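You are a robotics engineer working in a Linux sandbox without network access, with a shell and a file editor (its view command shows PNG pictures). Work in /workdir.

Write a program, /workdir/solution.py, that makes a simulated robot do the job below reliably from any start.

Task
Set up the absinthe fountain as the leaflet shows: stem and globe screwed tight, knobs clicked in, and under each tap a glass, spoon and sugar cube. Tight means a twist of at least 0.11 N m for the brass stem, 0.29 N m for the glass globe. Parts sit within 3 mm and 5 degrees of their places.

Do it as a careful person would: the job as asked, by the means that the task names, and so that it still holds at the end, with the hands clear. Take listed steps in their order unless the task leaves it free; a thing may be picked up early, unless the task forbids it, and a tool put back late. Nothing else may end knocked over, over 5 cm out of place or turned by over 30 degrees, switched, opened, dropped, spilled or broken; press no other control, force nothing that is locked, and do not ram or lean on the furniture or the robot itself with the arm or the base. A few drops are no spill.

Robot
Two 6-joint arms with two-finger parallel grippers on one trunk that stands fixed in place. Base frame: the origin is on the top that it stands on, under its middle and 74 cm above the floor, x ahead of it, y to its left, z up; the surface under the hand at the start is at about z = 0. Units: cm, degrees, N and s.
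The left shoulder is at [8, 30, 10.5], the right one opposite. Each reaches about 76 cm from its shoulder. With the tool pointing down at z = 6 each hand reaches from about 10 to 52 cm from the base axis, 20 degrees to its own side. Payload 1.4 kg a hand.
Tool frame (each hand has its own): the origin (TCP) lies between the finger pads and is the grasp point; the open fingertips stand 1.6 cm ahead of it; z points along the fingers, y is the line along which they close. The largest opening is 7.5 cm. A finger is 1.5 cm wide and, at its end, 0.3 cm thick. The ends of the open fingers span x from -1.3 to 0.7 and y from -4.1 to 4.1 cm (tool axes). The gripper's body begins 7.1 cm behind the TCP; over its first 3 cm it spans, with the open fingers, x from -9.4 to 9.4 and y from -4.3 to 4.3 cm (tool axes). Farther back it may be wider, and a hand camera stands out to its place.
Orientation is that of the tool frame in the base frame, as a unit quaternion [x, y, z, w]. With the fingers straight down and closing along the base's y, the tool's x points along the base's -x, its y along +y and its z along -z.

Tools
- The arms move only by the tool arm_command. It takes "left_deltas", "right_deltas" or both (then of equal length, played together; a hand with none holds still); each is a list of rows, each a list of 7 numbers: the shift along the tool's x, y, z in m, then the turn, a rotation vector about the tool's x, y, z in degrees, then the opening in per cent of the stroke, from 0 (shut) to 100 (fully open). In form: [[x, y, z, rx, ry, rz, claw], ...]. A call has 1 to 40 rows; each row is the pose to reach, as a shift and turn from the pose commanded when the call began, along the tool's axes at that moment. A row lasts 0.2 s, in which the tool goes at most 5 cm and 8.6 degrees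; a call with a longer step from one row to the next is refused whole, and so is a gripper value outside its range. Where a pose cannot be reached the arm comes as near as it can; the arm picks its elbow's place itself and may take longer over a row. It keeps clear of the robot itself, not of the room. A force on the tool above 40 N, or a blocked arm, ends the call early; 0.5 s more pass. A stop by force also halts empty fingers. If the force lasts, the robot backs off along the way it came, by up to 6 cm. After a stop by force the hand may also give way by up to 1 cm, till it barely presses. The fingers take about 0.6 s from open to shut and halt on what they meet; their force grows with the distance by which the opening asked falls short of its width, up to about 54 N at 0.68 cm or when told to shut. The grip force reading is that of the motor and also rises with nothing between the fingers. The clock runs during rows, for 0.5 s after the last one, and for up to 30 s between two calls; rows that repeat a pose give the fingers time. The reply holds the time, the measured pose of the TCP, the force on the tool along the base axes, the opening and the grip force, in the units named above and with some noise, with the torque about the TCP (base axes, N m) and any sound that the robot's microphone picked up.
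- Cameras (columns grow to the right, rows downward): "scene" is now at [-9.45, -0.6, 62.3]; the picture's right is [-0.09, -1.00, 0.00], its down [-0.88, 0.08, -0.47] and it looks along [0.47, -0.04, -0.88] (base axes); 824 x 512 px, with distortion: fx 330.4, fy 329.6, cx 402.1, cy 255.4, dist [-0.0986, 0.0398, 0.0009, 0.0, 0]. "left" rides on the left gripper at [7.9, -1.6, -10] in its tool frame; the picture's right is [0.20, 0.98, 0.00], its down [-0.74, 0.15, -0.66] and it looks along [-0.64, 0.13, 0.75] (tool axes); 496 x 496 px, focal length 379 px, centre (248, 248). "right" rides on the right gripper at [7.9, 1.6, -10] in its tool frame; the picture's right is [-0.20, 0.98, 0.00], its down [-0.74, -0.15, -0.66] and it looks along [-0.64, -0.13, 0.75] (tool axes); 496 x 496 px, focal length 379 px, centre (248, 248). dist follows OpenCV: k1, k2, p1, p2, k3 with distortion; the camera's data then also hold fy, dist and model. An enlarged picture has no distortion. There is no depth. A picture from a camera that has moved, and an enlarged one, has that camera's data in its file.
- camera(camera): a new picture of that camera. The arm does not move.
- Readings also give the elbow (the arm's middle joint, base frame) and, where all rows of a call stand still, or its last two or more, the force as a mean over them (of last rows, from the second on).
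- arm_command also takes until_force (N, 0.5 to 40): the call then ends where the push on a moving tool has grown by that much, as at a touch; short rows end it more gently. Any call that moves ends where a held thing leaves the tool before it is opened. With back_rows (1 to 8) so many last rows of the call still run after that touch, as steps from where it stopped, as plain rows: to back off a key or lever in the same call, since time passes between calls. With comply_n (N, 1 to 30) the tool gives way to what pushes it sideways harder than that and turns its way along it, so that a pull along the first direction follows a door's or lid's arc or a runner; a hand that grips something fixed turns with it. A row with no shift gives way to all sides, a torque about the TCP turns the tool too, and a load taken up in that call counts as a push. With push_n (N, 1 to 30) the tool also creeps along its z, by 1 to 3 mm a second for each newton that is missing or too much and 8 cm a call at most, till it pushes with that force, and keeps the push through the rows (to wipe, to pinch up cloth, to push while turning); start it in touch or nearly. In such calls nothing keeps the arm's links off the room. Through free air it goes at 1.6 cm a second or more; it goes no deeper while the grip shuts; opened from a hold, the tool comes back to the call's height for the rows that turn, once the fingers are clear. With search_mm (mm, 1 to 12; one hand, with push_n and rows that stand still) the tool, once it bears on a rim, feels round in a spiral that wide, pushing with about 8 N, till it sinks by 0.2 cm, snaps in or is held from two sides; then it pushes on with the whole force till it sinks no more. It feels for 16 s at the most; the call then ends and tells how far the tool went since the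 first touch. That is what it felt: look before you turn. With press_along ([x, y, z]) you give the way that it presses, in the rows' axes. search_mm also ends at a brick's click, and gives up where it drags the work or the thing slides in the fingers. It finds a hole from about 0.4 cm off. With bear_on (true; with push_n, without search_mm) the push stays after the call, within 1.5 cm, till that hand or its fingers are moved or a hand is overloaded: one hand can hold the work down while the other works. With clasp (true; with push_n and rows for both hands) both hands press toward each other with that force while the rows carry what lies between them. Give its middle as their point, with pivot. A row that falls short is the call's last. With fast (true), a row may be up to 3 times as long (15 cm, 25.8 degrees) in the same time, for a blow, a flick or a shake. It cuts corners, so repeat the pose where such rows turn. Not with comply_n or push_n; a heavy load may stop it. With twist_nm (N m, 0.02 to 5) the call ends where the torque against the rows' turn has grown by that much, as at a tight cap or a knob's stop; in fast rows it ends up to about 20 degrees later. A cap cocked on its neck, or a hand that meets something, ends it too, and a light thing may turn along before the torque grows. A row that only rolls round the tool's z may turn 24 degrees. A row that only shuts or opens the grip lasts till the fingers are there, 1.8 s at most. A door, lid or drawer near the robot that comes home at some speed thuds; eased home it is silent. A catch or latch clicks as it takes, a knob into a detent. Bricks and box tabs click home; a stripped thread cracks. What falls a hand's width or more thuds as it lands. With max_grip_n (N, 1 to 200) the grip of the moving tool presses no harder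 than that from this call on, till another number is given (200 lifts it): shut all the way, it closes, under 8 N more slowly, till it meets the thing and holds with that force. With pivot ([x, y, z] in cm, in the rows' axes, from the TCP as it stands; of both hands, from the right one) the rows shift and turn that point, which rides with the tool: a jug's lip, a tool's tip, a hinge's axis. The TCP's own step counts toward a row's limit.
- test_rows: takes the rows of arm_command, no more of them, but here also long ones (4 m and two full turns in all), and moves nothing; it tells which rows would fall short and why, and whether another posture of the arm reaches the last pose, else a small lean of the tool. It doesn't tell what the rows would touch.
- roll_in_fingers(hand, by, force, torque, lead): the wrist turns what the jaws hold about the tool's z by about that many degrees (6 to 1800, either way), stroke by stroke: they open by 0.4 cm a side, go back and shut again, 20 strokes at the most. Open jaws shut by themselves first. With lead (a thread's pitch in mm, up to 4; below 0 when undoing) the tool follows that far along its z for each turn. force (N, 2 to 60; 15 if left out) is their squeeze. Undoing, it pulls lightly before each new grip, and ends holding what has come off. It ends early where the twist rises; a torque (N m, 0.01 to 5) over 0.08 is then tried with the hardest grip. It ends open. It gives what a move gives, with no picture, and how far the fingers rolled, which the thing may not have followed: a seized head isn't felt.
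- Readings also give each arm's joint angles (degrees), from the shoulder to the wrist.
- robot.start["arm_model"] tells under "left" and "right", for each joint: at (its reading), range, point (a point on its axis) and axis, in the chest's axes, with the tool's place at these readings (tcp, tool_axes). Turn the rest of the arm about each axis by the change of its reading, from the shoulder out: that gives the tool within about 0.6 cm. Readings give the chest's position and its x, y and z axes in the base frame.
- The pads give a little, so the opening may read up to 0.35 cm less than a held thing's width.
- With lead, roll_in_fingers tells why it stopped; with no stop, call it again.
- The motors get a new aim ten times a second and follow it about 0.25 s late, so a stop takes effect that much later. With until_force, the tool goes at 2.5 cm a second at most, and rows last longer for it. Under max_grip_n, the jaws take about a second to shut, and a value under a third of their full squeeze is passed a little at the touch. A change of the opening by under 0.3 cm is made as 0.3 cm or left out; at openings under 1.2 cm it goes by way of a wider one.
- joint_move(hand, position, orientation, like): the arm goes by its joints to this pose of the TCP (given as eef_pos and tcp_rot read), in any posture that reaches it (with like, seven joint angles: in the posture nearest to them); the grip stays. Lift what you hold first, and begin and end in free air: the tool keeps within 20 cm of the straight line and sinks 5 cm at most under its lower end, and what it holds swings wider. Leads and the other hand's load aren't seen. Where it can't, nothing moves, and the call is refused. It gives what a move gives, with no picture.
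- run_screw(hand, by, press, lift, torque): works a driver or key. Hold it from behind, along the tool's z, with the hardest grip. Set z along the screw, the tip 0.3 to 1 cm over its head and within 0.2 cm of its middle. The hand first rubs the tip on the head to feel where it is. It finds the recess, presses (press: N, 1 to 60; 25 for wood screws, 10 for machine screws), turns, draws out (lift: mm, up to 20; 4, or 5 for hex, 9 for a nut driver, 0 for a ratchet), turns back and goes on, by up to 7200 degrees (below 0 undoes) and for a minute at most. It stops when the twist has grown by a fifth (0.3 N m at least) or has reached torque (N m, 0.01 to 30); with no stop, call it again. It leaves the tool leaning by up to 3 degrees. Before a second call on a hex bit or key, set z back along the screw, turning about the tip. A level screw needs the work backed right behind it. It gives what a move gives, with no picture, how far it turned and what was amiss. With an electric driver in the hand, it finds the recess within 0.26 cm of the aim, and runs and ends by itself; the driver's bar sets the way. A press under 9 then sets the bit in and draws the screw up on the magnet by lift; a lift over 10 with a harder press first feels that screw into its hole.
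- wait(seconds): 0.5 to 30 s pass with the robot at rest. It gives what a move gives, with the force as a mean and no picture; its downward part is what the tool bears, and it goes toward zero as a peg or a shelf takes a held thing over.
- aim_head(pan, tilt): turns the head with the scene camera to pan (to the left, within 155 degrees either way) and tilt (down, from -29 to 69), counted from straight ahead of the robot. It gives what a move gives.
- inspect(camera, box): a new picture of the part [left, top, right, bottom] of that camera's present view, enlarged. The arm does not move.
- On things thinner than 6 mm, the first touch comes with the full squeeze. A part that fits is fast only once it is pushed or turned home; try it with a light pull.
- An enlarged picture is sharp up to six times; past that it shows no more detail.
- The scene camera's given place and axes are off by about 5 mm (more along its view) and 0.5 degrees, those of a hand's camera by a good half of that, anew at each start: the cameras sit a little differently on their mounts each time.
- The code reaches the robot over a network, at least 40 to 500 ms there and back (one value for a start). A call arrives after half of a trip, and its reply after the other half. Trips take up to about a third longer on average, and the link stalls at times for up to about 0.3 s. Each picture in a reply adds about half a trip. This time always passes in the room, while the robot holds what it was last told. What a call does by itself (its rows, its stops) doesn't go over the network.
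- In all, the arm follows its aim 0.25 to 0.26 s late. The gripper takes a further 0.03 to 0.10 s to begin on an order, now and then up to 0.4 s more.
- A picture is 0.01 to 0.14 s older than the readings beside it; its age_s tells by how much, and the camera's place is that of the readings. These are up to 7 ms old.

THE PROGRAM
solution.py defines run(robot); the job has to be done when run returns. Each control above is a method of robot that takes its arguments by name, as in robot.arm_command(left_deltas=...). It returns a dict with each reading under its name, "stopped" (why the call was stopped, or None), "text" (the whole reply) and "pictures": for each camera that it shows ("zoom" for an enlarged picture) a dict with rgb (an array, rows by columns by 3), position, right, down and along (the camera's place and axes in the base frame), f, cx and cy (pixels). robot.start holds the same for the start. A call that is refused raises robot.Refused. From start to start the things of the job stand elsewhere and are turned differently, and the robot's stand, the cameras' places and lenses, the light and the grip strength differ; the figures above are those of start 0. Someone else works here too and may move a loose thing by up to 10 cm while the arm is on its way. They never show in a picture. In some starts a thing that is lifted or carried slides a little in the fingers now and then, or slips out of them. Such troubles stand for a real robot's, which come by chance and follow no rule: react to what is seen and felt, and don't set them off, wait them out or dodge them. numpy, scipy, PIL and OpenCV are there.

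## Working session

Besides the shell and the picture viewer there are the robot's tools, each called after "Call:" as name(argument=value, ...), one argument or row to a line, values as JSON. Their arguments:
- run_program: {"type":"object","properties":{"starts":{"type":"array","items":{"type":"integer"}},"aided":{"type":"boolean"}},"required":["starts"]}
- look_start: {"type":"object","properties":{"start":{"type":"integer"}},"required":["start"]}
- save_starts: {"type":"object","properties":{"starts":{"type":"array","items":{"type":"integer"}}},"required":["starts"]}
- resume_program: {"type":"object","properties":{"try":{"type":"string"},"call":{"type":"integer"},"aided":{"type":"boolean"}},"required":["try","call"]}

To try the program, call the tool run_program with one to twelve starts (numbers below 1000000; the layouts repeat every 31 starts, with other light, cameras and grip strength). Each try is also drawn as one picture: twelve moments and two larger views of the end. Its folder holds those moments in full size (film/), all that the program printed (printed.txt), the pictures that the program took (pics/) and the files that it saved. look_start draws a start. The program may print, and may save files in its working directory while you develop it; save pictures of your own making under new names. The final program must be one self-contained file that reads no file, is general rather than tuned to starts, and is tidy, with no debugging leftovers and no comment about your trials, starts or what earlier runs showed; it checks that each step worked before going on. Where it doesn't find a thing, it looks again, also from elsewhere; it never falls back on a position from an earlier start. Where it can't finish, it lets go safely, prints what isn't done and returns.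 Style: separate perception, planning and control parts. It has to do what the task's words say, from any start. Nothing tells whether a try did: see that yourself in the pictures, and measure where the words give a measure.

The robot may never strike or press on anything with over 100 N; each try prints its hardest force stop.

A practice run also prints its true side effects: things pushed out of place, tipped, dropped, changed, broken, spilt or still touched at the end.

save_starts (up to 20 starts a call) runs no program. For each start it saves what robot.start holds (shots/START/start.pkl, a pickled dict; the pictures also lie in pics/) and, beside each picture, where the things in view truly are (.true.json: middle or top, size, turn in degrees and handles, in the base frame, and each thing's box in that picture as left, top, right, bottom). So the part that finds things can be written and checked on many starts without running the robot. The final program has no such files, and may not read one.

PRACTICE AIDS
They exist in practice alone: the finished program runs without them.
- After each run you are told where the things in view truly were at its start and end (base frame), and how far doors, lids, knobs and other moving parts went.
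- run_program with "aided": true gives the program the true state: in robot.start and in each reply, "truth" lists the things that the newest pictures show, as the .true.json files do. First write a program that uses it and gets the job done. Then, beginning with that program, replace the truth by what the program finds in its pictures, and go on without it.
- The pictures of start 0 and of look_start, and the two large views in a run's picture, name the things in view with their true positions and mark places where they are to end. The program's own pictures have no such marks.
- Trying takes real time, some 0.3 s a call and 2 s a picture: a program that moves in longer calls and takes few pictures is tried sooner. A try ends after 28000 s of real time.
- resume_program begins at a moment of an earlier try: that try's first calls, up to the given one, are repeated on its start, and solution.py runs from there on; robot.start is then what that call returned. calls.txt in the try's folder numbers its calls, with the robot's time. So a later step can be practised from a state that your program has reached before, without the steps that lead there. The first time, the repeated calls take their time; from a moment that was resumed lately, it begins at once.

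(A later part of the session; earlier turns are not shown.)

```bash
cd /workdir && cat src/47_grasps.py src/48_places.py
```

```text
# ------------------------------------------------------------------------------------------------
# Planning: grasps and stops
# ------------------------------------------------------------------------------------------------

LENS = (7.9, 0, -10)   # about where a hand's camera is, in the tool frame
LIFT = 2.0   # a thing is lifted and lowered by this much straight up


class Grip:
    """A family of grasps on one kind of thing: tool poses in the thing's frame.

    A spot is a point of the thing and how far ahead of the grasp point it lies. Tilts count from
    fingers that point down the thing's axis. Each row of `poses` is one grasp, repeated for all the
    thing's like turns. The open hand comes and goes by `back`. A grip that is not `firm` only
    serves to move a thing about on the table. In a `flat` one the pads square the thing up. For a
    thin thing the fingertips go farther by `press`, to bear on what it lies on.
    """

    def __init__(self, kind, width, force, spots, tilts, best_tilt, ways=(np.eye(4),), spare=0.9, back=3.5,
                 firm=True, flat=False, press=0):
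        self.width, self.force, self.opening = width, force, min(OPENING, width + 2 * spare)
        self.back, self.firm, self.flat, self.press = back, firm, flat, press
        shut, opened = finger_balls(width), np.vstack([finger_balls(self.opening), hand_balls(1)])
        poses, costs = [], []
        for (rank, (spot, depth)), tilt, way in itertools.product(enumerate(spots), tilts, ways):
            pose = shift(*spot) @ way @ rot_y(180 - tilt) @ shift(0, 0, -depth)
            gaps = [(SHAPES[kind].distance(apply(pose, b[:, :3])) - b[:, 3]).min() for b in (shut, opened)]
            if (gaps[0] > -0.1 or not firm) and gaps[1] > 0.2:
                hidden = hidden_by([Thing("fingers", Frame(pose), fingers_shape(width))], SHAPES[kind].skin,
                                   apply(pose, LENS)).mean()
                poses.append(TURNS[kind] @ pose)
                awkward = min(abs(tilt - best_tilt) / 30, 1.5) + 0.5 * rank
                costs.append(awkward + 3 * hidden + 4 * (not firm) + 20 * press)
        self.poses, self.costs = np.array(poses), np.array(costs)

    def unturned(self, grasp):
        """The first of the grasps that are like this one. Goals are laid out for it."""
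        return self.poses[np.abs(self.poses - grasp).sum((2, 3)).min(1).argmin(), 0]


def on_axis(*spots):
    return [((0, 0, height), depth) for height, depth in spots]


SIDEWAYS = (54, 62, 70, 78, 86, 98, 112, 126, -72, -84, -96, -110, -124)
ACROSS = rot_z([90, 270])
GRIPS = {
    "stem": [Grip("stem", 2.44, 50, on_axis((6.8, 0.55), (8.8, 0.55)), SIDEWAYS, 64, back=4.5),
             Grip("stem", 2.44, 50, on_axis((7.3, 1.15)), (*range(45, 150, 15), *range(-135, -40, 15)), 90,
                  spare=0.65, firm=False)],
    "glass": [Grip("glass", 5.8, 18, on_axis((9.0, 0)), (-15, 0, 12, 24, 36, 48, 60, 74, 88, -60, -74, -88), 20,
                   back=4.5),
              Grip("glass", 4.55, 18, on_axis((5.5, 0.3)), (75, 95, 115, -85, -105), 90, spare=1, back=4.5,
                   firm=False)],
    "spoon": [Grip("spoon", 1.0, 25, [((0, -6.9, 0.1), 0.8)], (-36, -24, -12, 0, 12, 24, 33, 42), 10, ACROSS, 0.8, 2.5),
              *(Grip("spoon", width, 25, [((0, y, 0.1), depth) for depth in (1.3, 1.75)], (-12, 0, 12), 0, ACROSS,
                     0.7, 2.5, firm, press=0.35) for width, y, firm in ((1.0, -6.9, True), (3.3, 0, False)))],
    "cube": [Grip("cube", 1.6, 10, on_axis((1.05, 1.1), (1.15, 1.25)), (-15, 0, 12, 24, 34, 44, 52, 60, 68), 5,
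                  spare=0.55, back=2.5, flat=True)],
    "crossarm": [Grip("crossarm", 3.3, 40, on_axis((1.9, 0.3), (2.5, 1.1)), (10, 24, 34, 43, 50), 35,
                      rot_z(range(0, 180, 15)))],
    "knob": [Grip("knob", 1.76, 50, on_axis((2.7, 1.05), (2.7, 1.28)), SIDEWAYS, 62, spare=0.7, back=3),
             Grip("knob", 1.9, 20, on_axis((2.7, 1.28), (2.7, 1.48)), (75, 100, 128), 90, rot_x([-30, 30, 150, 210]),
                  1.0, 3, False),
             Grip("knob", 3.6, 20, on_axis((1.8, 1.28)), (75, 100, 128), 90, rot_x([-90, 90]), 0.7, 3, False)],
    "globe": [Grip("globe", 5.4, 40, on_axis((10.5, 0.5)), (15, 40, 50, 60, 70, 80, 90, -70, -90), 62, back=4.5)],
    "lid": [Grip("lid", 1.56, 35, on_axis((3.15, 0.95), (3.3, 1.2)), (0, 20, 40, 48, 52, 56), 50, back=2.5)],
}
TWISTS = {
    "stem": Grip("stem", 2.44, 50, on_axis((6.8, 0.3), (8.8, 0.3)), (36, 44, 52, 60, 70, 80), 55, back=4),
    "globe": Grip("globe", 5.4, 40, on_axis((10.5, 0.3)), (40, 48, 56, 64, 72, 80), 60, back=4),
}
DRAG = Grip("stem", 2.2, 50, on_axis((3.2, 0.55)), (48, 54, 60, 66), 60)
HOVER = 0.5
PUSH = Grip("knob", 0, 30, on_axis((KNOB_HEIGHT + HOVER, 1.6)), range(-28, 44, 4), 0, spare=0, back=2.5)


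def pose_costs(space, grip, tools, lift, caution=0):
    """What it costs to take or leave a thing with the tool at these poses; infinite where it can't.

    A caution of 1 widens the margins, and one of -1 narrows them.
    """
    shape, tools, least_room = tools.shape[:-2], tools.reshape(-1, 4, 4), 2.5 + 2 * caution
    stages = [(0, 0, grip.opening, 0.08), (0, lift, grip.width, 0.5), (grip.back, 0, grip.opening, 0.5),
              (grip.back / 2, 0, grip.opening, 0.2), (0, lift / 2, grip.width, 0.2)]
    balls = np.vstack([finger_balls(grip.opening)[:8], hand_balls(space.arm.side)[[0, 3, -1]]])
    above = (tools[:, 2, :3] @ balls[:, :3].T + tools[:, 2, 3:] > balls[:, 3] - 0.1).all(1)
    alive = np.flatnonzero(above & (grip.firm | (tools[:, 2, 3] < GLASS_HEIGHT - 1)))
    costs = np.zeros(len(tools))
    for check in (False, True):
        for back, up, width, needed in stages if check else stages[:3]:
            q = space.arm.solve(shift(0, 0, up) @ tools[alive] @ shift(0, 0, -back))
            room = np.minimum(space.arm.room(q) if check else joint_room(q), 81 - np.abs(q[:, 4]))
            alive, q, room = alive[room > least_room], q[room > least_room], room[room > least_room]
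            if check and len(alive):
                gaps = space.clearance(q, width)
                spare = np.maximum(gaps - needed - caution * (0.1 + 0.4 * needed), 0)
                costs[alive] += 2 / room + (q[:, 4] / 170) ** 2 + 0.25 * np.maximum(2 - gaps, 0) + 0.2 / (spare + 0.25)
                costs[alive] += sum(2 * np.exp(-(norm((q - bad) * EFFORT) / 7) ** 2) for bad in space.arm.mishaps)
                alive = alive[spare > 0]
    result = np.full(len(tools), np.inf)
    result[alive] = costs[alive]
    return result.reshape(shape)


class Goal:
    """Where a thing is to go: equally good poses, on the base if one is given, each with a cost.

    The thing comes straight down from `lift` above.
    """

    def __init__(self, poses, base=None, lift=LIFT, costs=0):
        self.local, self.base, self.lift = np.reshape(poses, (-1, 4, 4)), base, lift
        self.costs = np.broadcast_to(costs, len(self.local))

    @property
    def poses(self):
        return self.local if self.base is None else self.base.pose @ self.local

    @property
    def pose(self):
        return self.poses[0]

    def only(self, index):
        return Goal(self.local[index], self.base, self.lift)


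Hold = collections.namedtuple("Hold", "arm grip grasp")
Route = collections.namedtuple("Route", "cost hold first_stop")


def cheapest_chain(first, last, holding, links, detour):
    """The cheapest run of holds that changes at up to three stops: its cost, first hold and stops."""
    reached, trail, best = first, [], (np.inf, None, [])
    for _ in range(3):
        arrivals = reached + links
        departures = (arrivals.min(1) + detour)[:, None] + links + holding
        trail.append((arrivals.argmin(1), departures.argmin(0)))
        reached = departures.min(0)
        if (reached + last).min() < best[0]:
            hold, halts = (reached + last).argmin(), []
            for came_with, halted_at in reversed(trail):
                halts.insert(0, halted_at[hold])
                hold = came_with[halts[0]]
            best = (reached + last).min(), hold, halts
    return best


class Planner:
    """Finds how a thing gets to its goal: with which arm and grasp, and by which stops on the table."""

    def __init__(self, arms, things, eye):
        self.arms, self.things, self.eye = arms, things, eye
        self.spots, self.table = np.zeros((0, 2)), np.zeros((0, 2))
        self.fences, self.caution = [UNSEEN], 0

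    def mark_out(self):
        """Takes the table to lie between the parts seen so far, and keeps the arms from going far beyond them."""
        self.spots = np.vstack([self.spots] + [t.corners()[:, :2] for t in self.things if t.kind in PARTS | FLOORS])
        sides = ConvexHull(self.spots).equations
        grid = np.array(list(itertools.product(np.arange(14, 52, 4.0), np.arange(*REACH[:, 1], 4.0))))
        self.table = grid[(grid @ sides[:, :2].T + sides[:, 2]).max(1) < 1]
        right, left = self.spots[:, 1].min(), self.spots[:, 1].max()
        known = [right, left] + [thing.position[1] for thing in self.things if thing.kind in BULK]
        self.fences = [fence((REACH[1, 0], 200), (-200, 200)), fence((-200, -28), (-200, 200)),
                       fence((-200, 200), (-200, min(right - 30, -62))), fence((-200, 200), (max(left + 30, 62), 200)),
                       flank((-200, min(known) - 10)), flank((max(known) + 10, 200))]

    def imagine(self, gone=(), added=(), caution=None):
        """A planner for the table as it will be without some things and with others."""
        planner = copy.copy(self)
        planner.things = [thing for thing in self.things if thing not in gone] + list(added)
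        planner.caution = self.caution if caution is None else caution
        return planner

    def space(self, arm, without=None, other_parked=True):
        """The arm's free space. What rides on a thing is left out with it."""
        other = self.arms[arm is self.arms[0]]
        things = [thing for thing in self.things if not (without and thing.frame.rides_on(without.frame))]
        things += [Thing(thing.kind, thing.frame, BULK[thing.kind]) for thing in things if thing.kind in BULK]
        things += [other.guard] + (other.parked_body() if other_parked else other.body())
        return Space(arm, things + self.fences)

    def viewpoints(self, arm, point, thing=None):
        """Postures in which a hand's camera looks down at a point, on a thing or not, the handiest first."""
        random, count = np.random.default_rng(0), 8000
        tools = (rot_z(random.uniform(-180, 180, count)) @ rot_y(random.uniform(130, 205, count))
                 @ rot_z(random.normal(0, 20, count)))
        sight = tools[:, :3, :3] @ arm.mount[:3, :3] @ unit([0, -0.33, 1])
        reach = random.uniform(24, 55, count)
        eyes = point - reach[:, None] * sight
        tools[:, :3, 3] = eyes - tools[:, :3, :3] @ arm.mount[:3, 3]
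        q = arm.solve(tools)
        blockers = [other for other in self.things if thing and other is not thing and not other.holds(point)]
        blockers += [each.pedestal for each in self.arms]
        good = (arm.room(q) > 6) & (sight[:, 2] < -0.3) & ~hidden_by(blockers, eyes, point)
        q, gaps = q[good], self.space(arm).clearance(q[good], OPENING)
        costs = reach[good] + 20 * sight[good, 2] - 6 * gaps
        return q[gaps > 2][np.argsort(costs[gaps > 2])[:60]]

    def vantage(self, point, thing=None):
        """The arm that best looks at a point, and its viewpoints."""
        options = {arm: self.viewpoints(arm, point, thing)[:30] for arm in self.arms}
        arm = max(options, key=lambda arm: len(options[arm]) - 0.2 * norm(arm.foot[:3, 3] - point))
        return arm, options[arm]

    def landmark(self, arm):
        """The thing by which an arm is best calibrated, the base before all, and viewpoints on it."""
        things = [thing for kind in ("base", "crossarm", "stem", "glass", "spoon", "lid", "globe")
                  for thing in self.things if thing.kind == kind and not any(a.held is thing for a in self.arms)]
        options = [(thing, self.viewpoints(arm, thing.middle)) for thing in things]
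        return max(options, key=lambda option: min(len(option[1]), 20))

    def goal_costs(self, space, grip, goal, grasps, in_hand=False):
        """The cost of each grasp (rows) at each of a goal's poses (columns)."""
        tools = goal.poses @ grasps[:, None]
        costs = pose_costs(space, grip, tools, goal.lift, -1 if in_hand else self.caution) + goal.costs
        good = np.isfinite(costs)
        if good.any() and goal.base:
            costs[good] += 1.5 * space.shades(space.arm.solve(tools[good]), goal.pose[:3, 3], self.eye)
            costs[good] += 2 * space.blinds(shift(0, 0, 0.7) @ tools[good])
        return costs if grip.firm or not goal.base else costs + np.inf

    def stops(self, thing, goal):
        """Poses in which a thing could be set down on the way, the handiest first, and their costs.

        A held thing can also go back to where it was taken from.
        """
        others = [other for other in self.things if other is not thing]
        if thing.kind == "spoon":
            poses = [other.pose @ perch for other in others if lean(other.pose) < 5
                     for perch in PERCHES.get(other.kind, ())]
            others, margin = [other for other in others if other.kind not in PERCHES], 0.8
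        else:
            attitudes = RESTS[thing.kind][:1]
            attitudes += [rest for rest in RESTS[thing.kind][1:] if abs(lean(rest) - lean(thing.pose)) < 20]
            turned = [rot_z(yaw) @ attitude for attitude in attitudes
                      for yaw in range(0, 360 // len(TURNS[thing.kind]) if lean(attitude) < 1 else 360, 30)]
            poses = shift(*self.table.T, 0)[:, None] @ np.array(turned)
            others, margin = others + [POLE] + [arm.guard for arm in self.arms], 2.5
        poses = np.reshape(poses, (-1, 4, 4))
        outline = thing.shape.skin[::len(thing.shape.skin) // 30 + 1]
        poses = poses[distances(others, apply(poses, outline), np.zeros(len(outline)), -FAR) > margin]
        costs = 5 + 0.02 * (norm(poses[:, :3, 3] - thing.position) + norm(poses[:, :3, 3] - goal.pose[:3, 3]))
        order = np.argsort(costs + np.random.default_rng(0).exponential(1.5, len(costs)))
        sources = np.reshape([arm.source for arm in self.arms if arm.held is thing], (-1, 4, 4))
        return np.vstack([sources, poses[order]]), np.append([6] * len(sources), costs[order])

    def route(self, thing, goal, by_stops=True):
        """The best way to the goal from the table or from the hand that holds the thing, or None."""
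        spaces = {arm: self.space(arm, thing) for arm in self.arms}
        held = next((Hold(arm, arm.grip, inverse(thing.frame.pose)) for arm in self.arms if arm.held is thing), None)
        families = [(arm, grip, grip.poses[:, 0], False) for arm in self.arms for grip in GRIPS[thing.kind]]
        holding = np.concatenate([grip.costs for _, grip, *_ in families])
        holds, first = [], []
        for arm, grip, *_ in families:
            costs = pose_costs(spaces[arm], grip, thing.pose @ grip.poses, LIFT, self.caution) + (np.inf if held else 0)
            holds += [Hold(arm, grip, row[turn]) for row, turn in zip(grip.poses, costs.argmin(1))]
            first += list(costs.min(1) + grip.costs)
        if held:
            families.append((held.arm, held.grip, held.grasp[None], True))
            holds, first, holding = holds + [held], first + [0], np.append(holding, np.inf)

        def leaving(where):
            return np.concatenate([self.goal_costs(spaces[arm], grip, where, grasps, in_hand)
                                   for arm, grip, grasps, in_hand in families])

        first, last = np.array(first), leaving(goal).min(1)
        if np.isfinite(first + last).any():
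            return Route((first + last).min(), holds[(first + last).argmin()], goal)
        if not by_stops or np.isinf(first).all() or np.isinf(last).all():
            return None
        (stops, detours), turns = self.stops(thing, goal), TURNS[thing.kind]
        links, cost = np.zeros((0, len(holds))), np.inf
        while len(links) < min(len(stops), 600):
            costs = leaving(Goal(stops[len(links):len(links) + 40, None] @ turns))
            links = np.vstack([links, costs.reshape(len(holds), -1, len(turns)).min(2).T])
            cost, hold, halts = cheapest_chain(first, last, holding, links, detours[:len(links)])
            if np.isfinite(cost) and len(links) >= 120 * len(halts) - 40:
                break
        return Route(cost, holds[hold], Goal(stops[halts[0]] @ turns)) if np.isfinite(cost) else None

    def hold(self, thing, grip):
        """The handiest hold on a thing that is to stay about where it is, and its cost."""
        best = np.inf, None
        for arm in self.arms:
            costs = pose_costs(self.space(arm, thing), grip, thing.pose @ grip.poses, 0.7) + grip.costs[:, None]
            if costs.min() < best[0]:
                best = costs.min(), Hold(arm, grip, grip.poses.reshape(-1, 4, 4)[costs.argmin()])
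        return best

    def staging(self, thing, goal, present):
        """Poses on the table, free now as well, from which a thing will get to its goal in one go."""
        both = self.imagine(added=[other for other in present.things if other not in self.things])
        others = self.imagine([thing])
        handy = (pose for pose in both.stops(thing, goal)[0][:300]
                 if others.route(Thing(thing.kind, Frame(pose)), goal, False))
        return np.array(list(itertools.islice(handy, 20)))

    def stroke(self, thing):
        """The best hold to turn an upright part clockwise, or None, and by how many degrees at a time."""
        grip, best = TWISTS[thing.kind], (np.inf, None, 0)
        for arm in self.arms:
            costs = pose_costs(self.space(arm, thing), grip, thing.pose @ grip.poses, 0.4)
            worst = np.maximum.accumulate([np.roll(costs, steps, 1) for steps in range(11)])[3:]
            total = worst + grip.costs[:, None] + 30 / np.arange(3, 11)[:, None, None]
            steps, row, turn = np.unravel_index(total.argmin(), total.shape)
            if total.min() < best[0]:
                best = total.min(), Hold(arm, grip, grip.poses[row, turn]), 10 * (steps + 3)
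        return best[1:]

    def push(self, knob):
        """The hold in which pushing a knob strains the wrist least, or None. Fingertips on top serve best."""
        best = np.inf, None
        for arm, grip in itertools.product(self.arms, (PUSH, GRIPS["knob"][0])):
            grasps = grip.poses.reshape(-1, 4, 4)
            costs = pose_costs(self.space(arm, None if grip is PUSH else knob), grip, knob.pose @ grasps, 0.5)
            q = arm.solve(knob.pose @ grasps)
            pressing = arm.pressing(q, knob.position, 18)
            costs += np.abs(pressing - q).max(1) / 2 + (-joint_room(pressing)).clip(0) + 5 * (grip is not PUSH)
            if costs.min() < best[0]:
                best = costs.min(), Hold(arm, grip, grasps[costs.argmin()])
        return best[1]


# ------------------------------------------------------------------------------------------------
# Planning: the leaflet's places, and which part goes to which
# ------------------------------------------------------------------------------------------------

RIM = SLAB_TOP + GLASS_HEIGHT
HUB_SEAT = BOSS_TOP + STEM_COLLAR
GLOBE_SEAT = HUB_SEAT + HUB_HEIGHT

SCREWED = {"stem": 0.3, "globe": 0.55}   # twists to be read at the wrist in N m, with room for its friction

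# How a part in its place may be off: along and about its own axes.
ON_PIN, ON_LEVEL = (0.02, 0.02, 0.25, 0.15, 0.15, 0.01), (0.25, 0.25, 0.02, 0.2, 0.2, 4)
FREEDOM = {"stem": ON_PIN, "glass": ON_LEVEL, "spoon": ON_LEVEL, "cube": ON_LEVEL, "knob": ON_PIN, "globe": ON_PIN,
           "crossarm": (0.02, 0.02, 0.2, 0.3, 0.3, 3), "lid": (0.15, 0.15, 0.15, 3, 3, 0.01)}

# How far from its place a part may be measured: when it is put in, and once later parts are on.
LEEWAY = {"stem": (0.25, 0.25), "glass": (0.18, 0.25), "spoon": (0.18, 0.25), "cube": (0.17, 0.22),
          "crossarm": (0.2, 0.25), "knob": (0.2, 0.25), "globe": (0.25, 0.25), "lid": (0.2, 0.2)}


class Place:
    """A part's pose in the base's frame, the place that it rests on, and the thing that is in it.

    The part is lowered from `lift` above its goal, which lies `proud` above the pose.
    """

    def __init__(self, kind, x, z, lift, under=None, proud=0.0):
        self.kind, self.pose, self.lift, self.under, self.proud = kind, shift(x, 0, z), lift, under, proud
        self.thing, self.done = None, False

    def carrier(self, base):
        """The thing that the part is measured from, and its pose in that thing's frame."""
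        if self.kind in ("knob", "lid") and self.under.thing:
            return self.under.thing, inverse(self.under.pose) @ self.pose
        return base, self.pose

    def drift(self, base):
        """For a spoon or a cube: how far the part under it stands from its own place, discounted for noise."""
        if self.kind not in ("spoon", "cube") or not self.under.thing:
            return np.zeros(3)
        return (inverse(base.pose) @ self.under.thing.pose - self.under.pose)[:3, 3] * [0.7, 0.7, 0]

    def leans(self):
        """The lid may come in aslant: a hand hardly points down so high up."""
        return np.array([0, 6, 12] if self.kind == "lid" else [0])[:, None]

    def raised(self, pose):
        """The poses in which the part may be let go over a pose."""
        heights = self.proud + SHAPES[self.kind].bounds[1, 0] * np.sin(np.radians(self.leans()))
        return pose @ shift(0, 0, heights) @ TURNS[self.kind] @ rot_y(-self.leans())

    def goal(self, base):
        """The part goes halfway with the drift."""
        carrier, pose = self.carrier(base)
        return Goal(self.raised(shift(*self.drift(base) / 2) @ pose), carrier, self.lift,
                    np.repeat(0.4 * self.leans(), len(TURNS[self.kind])))

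    def seat(self, thing, base, height=0.0):
        """Says that a thing is in this place, or so much above it."""
        carrier, pose = self.carrier(base)
        self.thing, thing.frame.parent = thing, carrier.frame
        thing.frame.reset(shift(0, 0, height) @ pose, FREEDOM[self.kind])

    def error(self, base):
        """How far the part is from its place, with the drift or without, in cm and degrees."""
        carrier, pose = self.carrier(base)
        return max(misfit(self.kind, self.thing.pose, carrier.pose @ shift(*drift) @ pose)
                   for drift in (np.zeros(3), self.drift(base)))

    def is_right(self, base, places):
        """Stricter while a part is easy to get at. The crossarm is swung straight once its knobs are in."""
        distance, angle = self.error(base)
        later = [place for place in places[places.index(self):] if place.thing and place.kind != self.kind]
        limit = (4.5, 4.5, 0.9, 1.5, 2.0)[sum(place.done for place in later)] if self.kind == "crossarm" else 3.5
        return distance < LEEWAY[self.kind][bool(later)] and angle < limit


def leaflet_places():
    """The places in the order of the leaflet's steps."""
    stem = Place("stem", 0, BOSS_TOP, 2.3, proud=0.35)
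    glasses = [Place("glass", x, SLAB_TOP, 2) for x in (-RING_X, RING_X)]
    spoons = [Place("spoon", glass.pose[0, 3], RIM, 1.5, glass) for glass in glasses]
    cubes = [Place("cube", spoon.pose[0, 3], RIM + SPOON_THICKNESS, 1.5, spoon) for spoon in spoons]
    crossarm = Place("crossarm", 0, HUB_SEAT, 5.3, stem)
    knobs = [Place("knob", x, HUB_SEAT + SOCKET_TOP - KNOB_PIN, 2.6, crossarm) for x in (-SOCKET_X, SOCKET_X)]
    globe = Place("globe", 0, GLOBE_SEAT, 2, crossarm, proud=0.3)
    lid = Place("lid", 0, GLOBE_SEAT + GLOBE_HEIGHT - LID_PLUG, 2, globe)
    return [stem, *glasses, *spoons, *cubes, crossarm, *knobs, globe, lid]


Rehearsal = collections.namedtuple("Rehearsal", "cost thing place stuck after")


def rehearse(planner, base, things, places):
    """Tries in the mind each order in which like things may go to their places, and returns the best.

    It tells which thing goes first and where, which get stuck, and how the table is afterward.
    """
    for by_stops in (False, True):
        options = []
        for ordered, filled in itertools.product(*map(itertools.permutations, (things, places))):
            cost, stuck, ahead = 0, [], planner
            for thing, place in zip(ordered, filled):
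                route = ahead.route(thing, place.goal(base), by_stops)
                cost += route.cost if route else 60 + 10 * (thing is ordered[0])
                stuck += [] if route else [(thing, place, ahead)]
                ahead = ahead.imagine([thing], [Thing(thing.kind, Frame(base.pose @ place.pose))])
            options.append(Rehearsal(cost, ordered[0], filled[0], stuck, ahead))
        best = min(options, key=lambda option: option.cost)
        if not best.stuck:
            break
    return best


def foresee(planner, base, things, places):
    """Rehearses the rest of the job with wide margins: what it costs, and which things get stuck."""
    planner, cost, stuck = planner.imagine(caution=1), 0, []
    for kind, group in itertools.groupby(places, lambda place: place.kind):
        like = [thing for thing in things if thing.kind == kind]
        if like:
            step = rehearse(planner, base, like, list(group))
            planner, cost, stuck = step.after, cost + step.cost, stuck + step.stuck
    return cost, stuck


def workable(planner, pose, places):
    """Whether hands could bring parts to the free places with the base at this pose and nothing else about."""
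    base = Thing("base", Frame(pose))
    planner = planner.imagine(planner.things, [base])
    for place in places:
        grip, goal = GRIPS[place.kind][0], Goal(pose @ place.raised(place.pose), None, place.lift)
        costs = (planner.goal_costs(planner.space(arm), grip, goal, grip.poses[:, 0]) for arm in planner.arms)
        if not (place.thing or place.kind == "spoon" or any(np.isfinite(each).any() for each in costs)):
            return False
        planner = planner.imagine(added=[Thing(place.kind, Frame(pose @ place.pose))])
    return True


def way_into_reach(planner, base, stem, places):
    """The shortest drag of the base that makes its places workable: a hold on the stem and a shift, or None."""
    others = [thing for thing in planner.things if not thing.frame.rides_on(base.frame)]
    others += [POLE] + [arm.guard for arm in planner.arms]
    grasps = DRAG.poses.reshape(-1, 4, 4)
    for distance, way in itertools.product((3, 4.5, 7, 10), rot_z(range(0, 360, 30))[:, :3, 0]):
        steps = shift(*np.outer(way, np.linspace(0, distance, 5)[1:]))
        swept = apply(steps @ base.pose, base.shape.skin)
        if (distances(others, swept, np.zeros(swept.shape[1]), -FAR).min() > 1
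                and workable(planner.imagine(caution=1), steps[-1] @ base.pose, places)):
            costs = np.array([pose_costs(planner.space(arm, stem), DRAG, stem.pose @ grasps, 0.4)
                              + pose_costs(planner.space(arm, base), DRAG, steps[-1] @ stem.pose @ grasps, 0.4)
                              for arm in planner.arms])
            arm, grasp = np.unravel_index(costs.argmin(), costs.shape)
            if np.isfinite(costs.min()):
                return Hold(planner.arms[arm], DRAG, grasps[grasp]), steps[-1]
    return None


def hemmed_in(planner, base, things, places):
    """The things that the half-built fountain will put out of reach, each with better spots for it.

    The spoons' handles may point to either side; while none is laid, the better side is taken.
    """
    spoons = [place for place in places if place.kind == "spoon"]
    options = []
    for _ in range(2 if len(spoons) == 2 else 1):
        for place in spoons if len(spoons) == 2 else ():
            place.pose = place.pose @ rot_z(180)
        options.append((*foresee(planner, base, things, places), [place.pose for place in spoons]))
    _, stuck, poses = min(options, key=lambda option: option[0])
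    for place, pose in zip(spoons, poses):
        place.pose = pose
    for thing, place, ahead in stuck:
        spots = ahead.staging(thing, place.goal(base), planner) if thing.kind != "spoon" else []
        if len(spots):
            yield thing, Goal(spots[:, None] @ TURNS[thing.kind])
```

```bash
cd /workdir && cat exp/hj.py && cat exp/k166.py exp/k166b.py exp/k166c.py && ls runs | tail -40 && df -h /workdir | tail -1
```

```text
# ---- development harness ----
import pickle,os,time,sys,traceback,types
np.set_printoptions(precision=2,suppress=True,linewidth=200)
KIND={'marble base':'base','brass stem':'stem','brass crossarm':'crossarm','green tap knob':'knob','absinthe glass':'glass','glass globe':'globe','brass lid':'lid','slotted spoon':'spoon','sugar cube':'cube'}
def wrap(degrees,period=360): return (degrees+period/2)%period-period/2
def log(*a,**k): print(f'[{SPY.n}]',*a,file=open('log.txt','a'),**k)
def say(*a): print(f'[{SPY.n}]',*a); log(*a)
class Spy:
    def __init__(s,robot): s.r=robot; s.start=robot.start; s.Refused=robot.Refused; s.n=0; s.truth=[]; s.last=robot.start; s.head=[]; s.base=None
    def __getattr__(s,name):
        if name.startswith('__'): raise AttributeError(name)
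        def f(**k):
            s.n+=1; r=getattr(s.r,name)(**k); s.last=r
            if r.get('truth'):
                s.truth=r['truth']
                if k.get('camera')=='scene': s.head=r['truth']
                s.base=next((np.array(t['centre']) for t in s.truth if 'marble' in t['name']),s.base)
            if r.get('stopped'): log('stopped:',r['stopped'])
            x=[l for l in r.get('text','').split('\n') if l and not l.startswith(('left_','right_','left joints','right joints','stops so','chest','head','time','stopped'))]
            if x and name=='arm_command': log('NOTE',x)
            return r
        return f
def draw(view,things,others=()):
    im=view.rgb.copy()
    for th in things:
        t=Trace(view,th,list(others)+list(things),300)
        if len(t):
            for p,r in zip(view.project(t.points())[0]-.5,t.rim): cv2.circle(im,(int(p[0]*16),int(p[1]*16)),11,(0,255,255) if r else (255,0,255),-1,cv2.LINE_AA,4)
    return im
_Fit=Fit; SPY=None; JOB=None; NSET=0
class Fit(_Fit):
    quiet=False
    def __init__(s,pairs,others=(),*a,**k):
        before={id(t):t.pose for _,t in pairs}; t0=time.process_time()
        super().__init__(pairs,others,*a,**k)
        if SPY is None or Fit.quiet or not pairs: return
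        views=list({id(v):v for v,_ in pairs}.values()); os.makedirs('fits',exist_ok=True)
        if not os.path.exists(f'fits/{SPY.n:04d}.jpg'):
            ims=[draw(v,[t for w,t in pairs if w is v],s.others) for v in views[:3]]; h=max(i.shape[0] for i in ims)
            cv2.imwrite(f'fits/{SPY.n:04d}.jpg',np.hstack([np.pad(i,((0,h-i.shape[0]),(0,0),(0,0))) for i in ims])[...,::-1],[1,80])
        things=list({id(t):t for _,t in pairs}.values())
        log(f'   fit {time.process_time()-t0:.1f}s',*[f"{t.kind} {'/'.join('%.2f'%s.support(t,v) for v in views)} mv {gap(before[id(t)],t.pose)[0]:.2f},{gap(before[id(t)],t.pose)[1]:.1f};" for t in things],*[f'tool {to_twist(inverse(a.frame.expected)@a.frame.pose)*[1,1,1,57,57,57]}' for a in JOB.rig.arms if a.frame in s.frames])
_agreement=agreement
def agreement(views,thing,others):
    r=_agreement(views,thing,others); log(f'      agree {thing.kind} {r[0]:.2f} seen {r[1]:.2f}'); return r
_revise=revise
def revise(views,thing,others,spread):
    p0=thing.pose; tr=truth_of(thing)
    was,Fit.quiet=Fit.quiet,True; r=_revise(views,thing,others,spread); Fit.quiet=was; g=gap(p0,thing.pose)
    if held(thing) or g[0]>0 or r[0]<0.5: log(f'    revise {thing.kind} {r[0]:.2f} seen {r[1]:.2f}',f'MOVED {g[0]:.2f},{g[1]:.1f}' if g[0]>0 else '',f'est-true {thing.middle-tr}' if tr is not None else '',*[f'w {a.width}' for a in JOB.rig.arms if a.held is thing])
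    return r
def held(thing): return any(a.held is thing for a in JOB.rig.arms)
def truth_of(thing):
    c=[np.array(t['centre']) for t in SPY.truth+SPY.head if KIND.get(t['name'])==thing.kind and norm(t['centre']-thing.middle)<2.5]
    if not c or SPY.base is None: return None
    return c[0]+(JOB.base.position-SPY.base)*[1,1,0]
def wrap_method(cls,name,before=None,after=None):
    old=getattr(cls,name)
    def f(s,*a,**k):
        if before: before(s,*a,**k)
        r=old(s,*a,**k)
        if after: after(s,r,*a,**k)
        return r
    setattr(cls,name,f)
def brief(x):
    if isinstance(x,Thing): return f'{x.kind}{x.middle.round(1)}'
    if isinstance(x,Arm): return x.name
    if isinstance(x,Hold): return f'{x.arm.name} tilt {180-lean(x.grasp):.0f} at {x.grasp[:3,3].round(1)}'
    if isinstance(x,(int,float)): return f'{x:.2f}'
    if isinstance(x,Goal): return f'goal{x.pose[:3,3].round(1)}'
    return ''
for _n in 'measure abandon close_views calibrate reach take carry line_up lower pin_in feel_in let_go set_down swing drag click screw tighten park rise'.split():
    wrap_method(Hands,_n,lambda s,*a,_n=_n,**k: log(_n,*map(brief,a)))
def _ease(s,r,arm,q,*a,**k): log('      ease F',r.get(arm.name+'_mean force',r[arm.name+'_contact_force']),'M',r[arm.name+'_torque'],'tcp',arm.present()[:3,3],'yaw %.1f'%heading(arm.present()[:3,1]))
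wrap_method(Rig,'ease',None,_ease)
def _q(s,*a,**k): Fit.quiet=True
def _ex(s,r,thing,known,any_way): Fit.quiet=False; log(f'   cand {thing.kind} {r:.2f}',thing.middle.round(1))
wrap_method(Sight,'examine',_q,_ex)
def save(name):
    os.makedirs('ck',exist_ok=True); r=JOB.rig.robot; JOB.rig.robot=None; pickle.dump((SPY.n,JOB),open(f'ck/{name}.pkl','wb')); JOB.rig.robot=r
def _start(s,place): save(f'{SPY.n:04d}'); log('== PLACE',place and place.kind,f'cpu {time.process_time():.0f}')
wrap_method(Job,'find_all',_start)
wrap_method(Job,'look_again',lambda s: say('look again',s.scout.missing()),lambda s,r: say('still missing',s.scout.missing()))
def true_errors():
    b=[t for t in SPY.head if 'marble' in t['name']]
    if not b: return {}
    b=b[0]; yaw=b['yaw']+180*round(wrap(heading(JOB.base.pose[:3,0])-b['yaw'])/180); B=shift(*b['centre'][:2],0)@rot_z(yaw); out={}
    for p in JOB.places:
        want=apply(p.pose,SHAPES[p.kind].bounds.mean(0)*[0,1,1]); c=[(norm(apply(inverse(B),t['centre'])-want),i,t) for i,t in enumerate(SPY.head) if KIND.get(t['name'])==p.kind]
        if p.thing and c:
            t=min(c)[2]; out[p]=f"{(apply(inverse(B),t['centre'])-want).round(2)}"+(f"{wrap(t['yaw']-yaw,90):.1f}" if len(TURNS[p.kind])<5 else '')+f"t{t['tilt']:.0f}"
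    return out
def _rev(s,r,arm=None):
    tr=true_errors(); L=[]
    for p in s.places:
        if p.thing:
            c,P=p.carrier(s.base); m=SHAPES[p.kind].bounds.mean(0); d=apply(inverse(s.base.pose),apply(p.thing.pose,m))-apply(p.pose,m)
            L.append(f"{p.kind}{'' if p.done else '!'} {d.round(2)}{p.error(s.base)[1]:.1f}"+(f' TRUE {tr[p]}' if p in tr else ''))
    log('REVIEW',*L,sep='\n        ')
wrap_method(Job,'review',None,_rev)
wrap_method(Job,'examine',lambda s,p: say('examine',p.kind),lambda s,r,p: say('  ->',p.done,p.thing and np.round(p.error(s.base),2),true_errors().get(p)))
wrap_method(Hands,'shut_on',None,lambda s,r,t,h: log('   width',h.arm.width))
wrap_method(Job,'fill',None,lambda s,r,p: print(f'{p.kind}@{SPY.n}',end=' '))
def _rec(s,e,*a):
    global NSET; NSET+=1
    if NSET>9: raise RuntimeError('too many setbacks')
    tb=e.__traceback__; w=[]
    while tb: w+=[tb.tb_frame.f_code.co_name]*(tb.tb_frame.f_code.co_name!='f'); tb=tb.tb_next
    say("  ^ "+type(e).__name__+" at",'>'.join(w[1:])); log('SETBACK',e); save(f'{SPY.n:04d}x')
wrap_method(Job,'recover',_rec)
_m=types.ModuleType('sol'); sys.modules['sol']=_m
for _n,_v in list(globals().items()):
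    if isinstance(_v,type) and _v.__module__==__name__: _v.__module__='sol'; setattr(_m,_v.__name__,_v)
def run(robot):
    global SPY,JOB
    SPY=Spy(robot); t0=time.time()
    try:
        if robot.start['time_s']>0:
            SPY.n,JOB=pickle.load(open('/workdir/runs/'+open('/workdir/resume.txt').read().strip(),'rb')); JOB.rig.robot=SPY; JOB.rig._note(robot.start)
        else:
            JOB=Job(SPY); JOB.rig.park_both()
        JOB.run()
    except Exception as e:
        print('CRASH',''.join(traceback.format_exc().splitlines(True)[-7:])); log(traceback.format_exc()); save('crash')
    print(f'\nEND calls {SPY.n} real {time.time()-t0:.0f}s cpu {time.process_time():.0f}s sim {SPY.last.get("time_s")}')
_rows0=Rig.rows
def _rows(s,arm,postures,openings=None,touching=False,**k):
    free=arm.aim is None and not touching; q0=arm.q; r=_rows0(s,arm,postures,openings,touching,**k)
    if free:
        pickle.dump((SPY.n,arm.name,arm.held and arm.held.kind,arm.held and apply(arm.held.frame.pose,arm.held.shape.bounds.mean(0)),q0,np.array(postures),arm.q,r[arm.name+'_contact_force']),open('moves.pkl','ab'))
        off=arm.present()[:3,3]-arm.tool(postures[-1])[:3,3]
        if norm(off)>1: log('      OFF',off,'dq',(arm.q-postures[-1]).round(1),arm.held and arm.held.kind)
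    return r
Rig.rows=_rows
from dev import *
import json
J=ck('066_start135','0639'); P=J.planner; arm=J.rig.arms[1]
k=J.loose('knob')[0]
place=[p for p in J.places if p.kind=='knob' and not p.thing][0]; goal=place.goal(J.base)
grip=GRIPS['knob'][0]
for pos in ((24.1,-91.1),(23.8,-90.4),(23.5,-89.5)):
    stand(k,shift(*pos,0)@rot_z(73)@RESTS['knob'][0],0.1,1)
    for c in (0,-1):
        costs=pose_costs(P.space(arm,k),grip,k.pose@grip.poses,LIFT,c)
        print(pos,c,[(round(180-lean(g[0])),g[0][:3,3].round(1).tolist(),round(x,1)) for g,x in zip(grip.poses,costs.min(1)) if np.isfinite(x)])
print('goal',[(round(180-lean(g)),round(x,1)) for g,x in zip(grip.poses[:,0],P.goal_costs(P.space(arm,k),grip,goal,grip.poses[:,0]).min(1)) if np.isfinite(x)])
costs=pose_costs(P.space(arm,k),grip,k.pose@grip.poses,LIFT,-1)+grip.costs[:,None]; i,j=np.unravel_index(costs.argmin(),costs.shape); g=grip.poses[i,j]; print('tilt',180-lean(g))
arm.q=arm.solve(shift(0,0,2.4)@k.pose@g); arm.frame.reset(arm.present()); arm.held,arm.grip,arm.source=k,grip,k.pose; k.frame.parent=arm.frame; arm.width=1.7
for tw in ([0,0,0,0,0,0],[0,0,-.1,0,0,0],[0,0,-.2,0,0,0],[0,0,-.3,0,0,0],[0,0,0,0,4,0],[0,0,0,0,-4,0],[0,0,0,0,8,0],[0,0,0,0,-8,0],[.2,0,0,0,0,0],[-.2,0,0,0,0,0]):
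    k.frame.reset(from_twist(np.array(tw)*[1,1,1,.0175,.0175,.0175])@inverse(grip.unturned(g)))
    t=time.time(); r=P.route(k,goal); st=P.stops(k,Goal(k.pose))[0][:100]; r2=P.route(k,Goal(st[:,None]@TURNS['knob']))
    print(tw,r and (round(r.cost,1),r.first_stop is goal),'aside',r2 and round(r2.cost,1),'%.1fs'%(time.time()-t))
from dev import *
import json
J=ck('066_start135','0639'); P=J.planner; arm=J.rig.arms[1]
k=J.loose('knob')[0]; grip=GRIPS['knob'][0]
place=[p for p in J.places if p.kind=='knob' and not p.thing][0]; goal=place.goal(J.base)
print([ (t.kind,t.middle.round(0).tolist()) for t in J.things]); print([f.shape.bounds[:,:2].round().tolist() for f in P.fences])
stand(k,shift(23.8,-90.6,0)@rot_z(73)@RESTS['knob'][0],0.1,1)
for n in (633,645,659):
    d=json.load(open(f'runs/073_start166/pics/{n}_right.json')); T=camera_pose(d)@inverse(arm.mount); g=inverse(k.pose)@T
    q=arm.solve(T); print(n,'tool',T[:3,3],'z',T[:3,2],'tilt',180-lean(g),'q',q,'room',arm.room(q))
    sp=P.space(arm,k)
    for t in sp.things:
        c=Space(arm,[t]); c.things=[t]; v=c.clearance(q,1.7)[0]
        if v<3.9 and v<Space(arm,[]).clearance(q,1.7)[0]-.01: print('   ',t.kind,t.middle.round(0),v)
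sp=P.space(arm,k)
for row in grip.poses:
    T=k.pose@row; q=arm.solve(T); room=np.minimum(arm.room(q),81-abs(q[:,4])); gaps=sp.clearance(q,grip.opening); ok=room>0.5
    if ok.any(): j=np.where(ok,gaps,-99).argmax(); print(round(180-lean(row[0])),row[0][:3,3].round(1),'room',room[j].round(1),'gap',gaps[j].round(2),q[j].round())
from dev import *
import json
J=ck('066_start135','0639'); P=J.planner; arm=J.rig.arms[1]
k=J.loose('knob')[0]; grip=GRIPS['knob'][1]
place=[p for p in J.places if p.kind=='knob' and not p.thing][0]; goal=place.goal(J.base)
stand(k,shift(23.8,-90.6,0)@rot_z(73)@RESTS['knob'][0],0.1,1)
def pic(n):
    d=json.load(open(f'runs/073_start166/pics/{n}_right.json')); d['rgb']=np.array(Image.open(f'runs/073_start166/pics/{n}_right.png').convert('RGB')); return d
for c in (0,-1):
    costs=pose_costs(P.space(arm,k),grip,k.pose@grip.poses,LIFT,c); print(c,[(i,round(x,1)) for i,x in enumerate(costs.min(1)) if np.isfinite(x)])
T=camera_pose(pic(645))@inverse(arm.mount); G=grip.poses.reshape(-1,4,4); g=G[np.argmin([gap(k.pose@x,T)[1] for x in G])]; print(gap(k.pose@g,T),g)
arm.q=arm.solve(T); arm.frame.reset(arm.present()); arm.held,arm.grip,arm.source=k,grip,k.pose; k.frame.parent=arm.frame; arm.width=1.65
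k.frame.reset(inverse(grip.unturned(g))); arm.seat=k.frame.pose,slip(arm,0.13,0.13,3); ims=[]
def report(tag):
    t=time.time(); st=P.stops(k,Goal(k.pose))[0][:100]; r2=P.route(k,Goal(st[:,None]@TURNS['knob']),False)
    print(tag,'axis in tool',k.frame.pose[:3,2],'mid',apply(k.frame.pose,[0,0,2.7]),'aside',r2 and round(r2.cost,1),'%.1fs'%(time.time()-t))
report('planned')
for n in (645,648,652,655,659):
    v=View(pic(n),Frame(np.eye(4),None,arm.lens),[arm.palm])
    if n==645:
        arm.lens.reset(arm.mount,(0.3,0.25)); Fit([(v,arm.fingers())]); arm.lens.reset()
    v.blockers=[arm.palm,arm.fingers()]
    class S:
        views=lambda s,a,p:[v]
        things=[k]; base=J.base
        def look(s,arm,wanted,views): return best_fit(views,wanted,[k])
    try: Hands.look_in_hand(S(),arm)
    except Setback as e: print(e)
    print(agreement([v],k,[k])); report(n); ims.append(draw(v,[k],scale=2)[250:600,320:670])
mont(ims,'t.png',5,350)
070_start124
070_start125
070_start126
070_start127
070_start128
070_start129
070_start130
070_start133
070_start136
070_start139
071_start140
071_start141
071_start142
071_start143
071_start144
071_start145
071_start146
071_start148
071_start149
071_start150
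072_start151
072_start152
072_start153
072_start154
072_start155
072_start156
072_start157
072_start158
072_start159
072_start160
073_start161
073_start162
073_start163
073_start164
073_start165
073_start166
073_start167
073_start168
073_start169
073_start170
/dev/vda        252G   34G   48G  42% /
```

```bash
cd /workdir && grep -n "knob" src/20_shapes.py && sed -n 1,402p src/30_vision.py | sed -n '250,402p'
```

```text
242:def knob_shape():
316:          "knob": knob_shape(), "glass": glass_shape(), "globe": globe_shape(), "lid": lid_shape(),
326:PARTS = {"stem": 1, "glass": 2, "spoon": 2, "cube": 2, "crossarm": 1, "knob": 2, "globe": 1, "lid": 1}
329:TURNS = {kind: rot_z(np.arange(0, 360, {"stem": 10, "glass": 10, "knob": 10, "globe": 10, "lid": 10, "cube": 90,
347:    "stem": (90, 0), "knob": (90,), "glass": (0, 90), "globe": (0, 60, 85, 120)}.items()}
        self.frames = list({id(f): f for f in frames}.values())
        self.start = [frame.pose for frame in self.frames]
        self.prior = np.zeros((6 * len(self.frames),) * 2)
        for i, frame in enumerate(self.frames):
            self.prior[6 * i:6 * i + 6, 6 * i:6 * i + 6] = np.linalg.inv(frame.covariance)
        self.covariance = np.linalg.inv(self.prior)
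        self.traces = []
        self.random = np.random.default_rng(0)
        for view, thing in pairs:
            self._take_up(view, thing, least_support)
        self.traces = [Trace(t.view, t.thing, self.others) for t in self.traces]
        self.traces = [t for t in self.traces if t.usable]
        for trace in self.traces:
            trace.find_edges(4 * trace.noise + 2)
        self._settle(self.traces, (1.6, 1.3, 1.1, 1.1))
        self.end = [frame.pose for frame in self.frames]
        self.merit = sum(trace.visible * trace.support for trace in self.traces)
        self.adopt(self.end)

    def adopt(self, poses):
        """Puts the frames as they were at the fit's start or at its end."""
        for i, (frame, pose) in enumerate(zip(self.frames, poses)):
            frame.pose, frame.posterior = pose, self.covariance[6 * i:6 * i + 6, 6 * i:6 * i + 6]

    def support(self, thing, view=None):
        """The best share of a thing's outline that a picture bore out."""
        return max([t.support for t in self.traces if t.thing is thing and view in (None, t.view)],
                   default=0.0)

    def _rates(self, trace):
        """How the outline's pixels change with each free frame."""
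        points = trace.points()
        pixel = trace.view.pixel_rates(points)
        rates = np.zeros((len(points), 2, 6 * len(self.frames)))
        for sign, owner in ((1, trace.thing.frame), (-1, trace.view.frame)):
            for frame in owner.chain():
                T, i = frame.world, 6 * self.frames.index(frame)
                rates[:, :, i:i + 3] += sign * pixel @ T[:3, :3]
                rates[:, :, i + 3:i + 6] += sign * np.cross((points - T[:3, 3])[:, None], pixel) @ T[:3, :3]
        return rates

    def _move(self, step):
        for i, frame in enumerate(self.frames):
            frame.pose = frame.pose @ from_twist(step[6 * i:6 * i + 6])

    def _search(self, trace):
        """Tries many poses within the present uncertainty and moves to the best one."""
        pick = np.linspace(0, len(trace) - 1, min(len(trace), 110)).astype(int)
        root = np.linalg.cholesky(self.covariance + 1e-12 * np.eye(len(self.covariance)))
        rates = self._rates(trace)[pick] @ root / math.sqrt(len(pick))
        _, sizes, ways = np.linalg.svd(rates.reshape(-1, len(root)), full_matrices=False)
        used = sizes > 0.8
        if not used.any() or sizes[0] < 1.5 * trace.noise:
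            return
        sizes, ways = sizes[used], ways[used]
        moves = (rates @ ways.T * math.sqrt(len(pick))).reshape(-1, len(sizes)).T
        pixels = trace.view.project(trace.points()[pick])[0]
        best, width = np.zeros((1, len(sizes))), np.full(len(sizes), 1.25)
        sigmas = [s for s in BLURS if s < max(sizes[0] / 2, 2)]
        for sigma in sigmas + sigmas[-1:]:
            count = 1500 if len(best) == 1 and sizes[0] > 6 else 600
            guesses = best[np.arange(count) % len(best)]
            guesses[len(best):] += width * self.random.normal(size=guesses[len(best):].shape)
            spots = pixels + (guesses @ moves).reshape(count, -1, 2)
            score = trace.view.edge_strength(spots, trace.normals[pick], trace.tints[pick], sigma)
            score = score.mean(1) - 0.006 * (guesses * guesses).sum(1)
            best, width = guesses[np.argsort(-score)[:12]], np.minimum(0.8 * sigma / sizes, 0.6)
        self._move(root @ ways.T @ best[0])

    def _settle(self, traces, widths):
        """Least-squares steps with edges trusted within these multiples of their noise."""
        for width in widths:
            matrix = self.prior.copy()
            drift = [to_twist(inverse(f.expected) @ f.pose) for f in self.frames]
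            pull = -self.prior @ np.concatenate(drift or [[]])
            for trace in traces:
                miss, trust = trace.misses(trace.noise * (width if trace is traces[-1] else min(width, 2)))
                trace.support = float(trust[trace.rim].mean()) if trace.rim.any() else 0.0
                rates = (self._rates(trace) * trace.normals[:, :, None]).sum(1)
                weight = trust * min(1, 40 / len(trace)) / trace.noise ** 2
                # Light and blur may swell or shrink a silhouette, so its size counts for little.
                swell = weight * trace.rim / math.sqrt(weight @ trace.rim + (0.8 * trace.noise) ** -2)
                weighted = weight * rates.T - np.outer(swell @ rates, swell)
                matrix += weighted @ rates
                pull += weighted @ miss
            self.covariance = np.linalg.inv(matrix)
            self._move(self.covariance @ pull)

    def _take_up(self, view, thing, least_support):
        before, covariance = [f.pose for f in self.frames], self.covariance
        trace = Trace(view, thing, self.others)
        if trace.usable:
            self._search(trace)
        for widths in ((5, 3.5, 2.5, 2), (2.5, 1.8, 1.4, 1.2, 1.2)):
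            trace = Trace(view, thing, self.others)
            if not trace.usable:
                break
            trace.find_edges(2.5 * widths[0] * trace.noise)
            self._settle(self.traces + [trace], widths)
        if trace.usable and trace.support >= least_support:
            self.traces.append(trace)
        else:
            self.covariance = covariance
            for frame, pose in zip(self.frames, before):
                frame.pose = pose


def agreement(views, thing, others):
    """The share of a thing's visible outline that the views bear out, and how much of it is visible."""
    borne = seen = 0.0
    for view in views:
        trace = Trace(view, thing, others)
        if trace.usable and trace.rim.any():
            trace.find_edges(4 * trace.noise + 2)
            borne += trace.visible * trace.misses(1.2 * trace.noise)[1][trace.rim].mean()
            seen += trace.visible
    return borne / max(seen, 1e-6), seen


def best_fit(views, things, others):
    """Fits things to views. A view of a scrap may mislead the rest, so a poor fit is also tried the other way round."""
    fit = Fit([(view, thing) for view in views for thing in things], others)
    if len(views) > 1 and any(0 < agreement([view], things[-1], others)[0] < 0.55 for view in views):
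        fit.adopt(fit.start)
        second = Fit([(view, thing) for thing in things for view in views[::-1]], others)
        fit = second if second.merit > fit.merit + 0.1 else fit
        fit.adopt(fit.end)
    return fit


def revise(views, thing, others, spread):
    """Tries whether a thing has strayed by about this spread, or by three times as much.

    The farther off a pose is, the better the views must bear it out. Returns the agreement in the end.
    """
    frame = thing.frame
    start, kept = frame.pose, (frame.pose, frame.covariance)
    borne, seen = agreement(views, thing, others)
    merit = borne
    for factor, good_enough in ((1, 0.85), (3, 0.55)):
        if borne < good_enough:
            frame.reset(start)
            for scale in (factor, 0.5):
                frame.reset(spread=spread * scale ** 2)
                Fit([(view, thing) for view in views], others)
            better, shown = agreement(views, thing, others)
            move = to_twist(inverse(start) @ frame.pose)
            doubt = min(0.04 + 0.04 * math.sqrt(move @ np.linalg.solve(spread, move)), max(merit - 0.24, 0.1))
            sunk = thing.corners()[:, 2].min() < -0.35
            if better - doubt > merit and better > 0.48 and shown > 0.8 * seen and not sunk:
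                merit, borne, seen, kept = better - doubt, better, shown, (frame.pose, frame.posterior)
    frame.reset(*kept)
    return borne, seen
```

```bash
cd /workdir && sed -n 236,256p src/20_shapes.py && sed -n 325,350p src/20_shapes.py && grep -h "take knob" runs/0[4-7]*/log.txt | sed 's/.*\(left\|right\) tilt/tilt/' | awk '{print $1,$2}' | sort | uniq -c | sort -rn | head -30
```

```text
        shape.lathe([(0.48, 1.6), (0.48, SOCKET_X - 1)], "brass", tube, ends=False)
        shape.lathe([(0.28, SOCKET_X + 1), (0.28, 9.5)], "brass", tube, ends=False)
        shape.lathe([(0, 0.25), (0.28, 0.25), (0.28, 0.9)], "brass", turn @ shift(RING_X, 0, 0))
    return shape


def knob_shape():
    shape = Shape(0.06)
    shape.lathe([(0, 0), (0.28, 0), (0.38, 0.17), (0.38, KNOB_PIN), (0.78, KNOB_PIN), (0.78, 1.8),
                 (0.7, 1.8)], "brass")
    return shape.lathe([(0.7, 1.8), (0.87, 2.15), (0.86, 3.3), (0.65, 3.55), (0, KNOB_HEIGHT)], "green")


def glass_shape():
    return Shape().lathe([(0, 0), (2.48, 0), (2.48, 0.3), (0.76, 0.92), (0.72, 2.5), (1.18, 3.3),
                          (1.87, 4.1), (2.1, 5.5), (2.5, 7.8), (2.9, GLASS_HEIGHT),
                          (0, GLASS_HEIGHT)], "green")


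def globe_shape():
    shape = Shape().lathe([(0, 0), (2.1, 0), (1.84, 1.6), (1.5, 1.6)], "brass")

PARTS = {"stem": 1, "glass": 2, "spoon": 2, "cube": 2, "crossarm": 1, "knob": 2, "globe": 1, "lid": 1}

# The turns about its axis that leave each thing looking the same; round things go by ten degrees.
TURNS = {kind: rot_z(np.arange(0, 360, {"stem": 10, "glass": 10, "knob": 10, "globe": 10, "lid": 10, "cube": 90,
                                        "spoon": 360, "leaflet": 360}.get(kind, 180))) for kind in SHAPES}


def resting_poses(shape, leans):
    """Poses in which a shape lies on the table, on the faces of its hull nearest to these leans."""
    planes, poses = ConvexHull(shape.corners).equations, []
    for degrees in leans:
        down = -rot_y(degrees)[2, :3]
        down = planes[(planes[:, :3] @ down).argmax(), :3]
        pose = rot_y(math.degrees(math.atan2(math.hypot(*down[:2]), -down[2])))
        middle = apply(pose, shape.bounds.mean(0))
        poses.append(shift(-middle[0], -middle[1], -apply(pose, shape.corners)[:, 2].min()) @ pose)
    return poses


# How each thing may lie on the table; the first way is the usual one.
RESTS = {kind: [np.eye(4)] for kind in SHAPES} | {kind: resting_poses(SHAPES[kind], leans) for kind, leans in {
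    "stem": (90, 0), "knob": (90,), "glass": (0, 90), "globe": (0, 60, 85, 120)}.items()}
ON_REST = shift(0, 0, REST_HEIGHT)
RESTS["spoon"].insert(0, ON_REST)

     89 tilt 62
     39 tilt 70
     31 tilt 86
     27 tilt 72
     21 tilt 98
     18 tilt 78
     14 tilt 84
     10 tilt 90
      9 tilt 54
      7 tilt 110
      4 tilt 112
      3 tilt 96
      3 tilt 126
      2 tilt 77
      2 tilt 58
      1 tilt 122
      1 tilt 103
```

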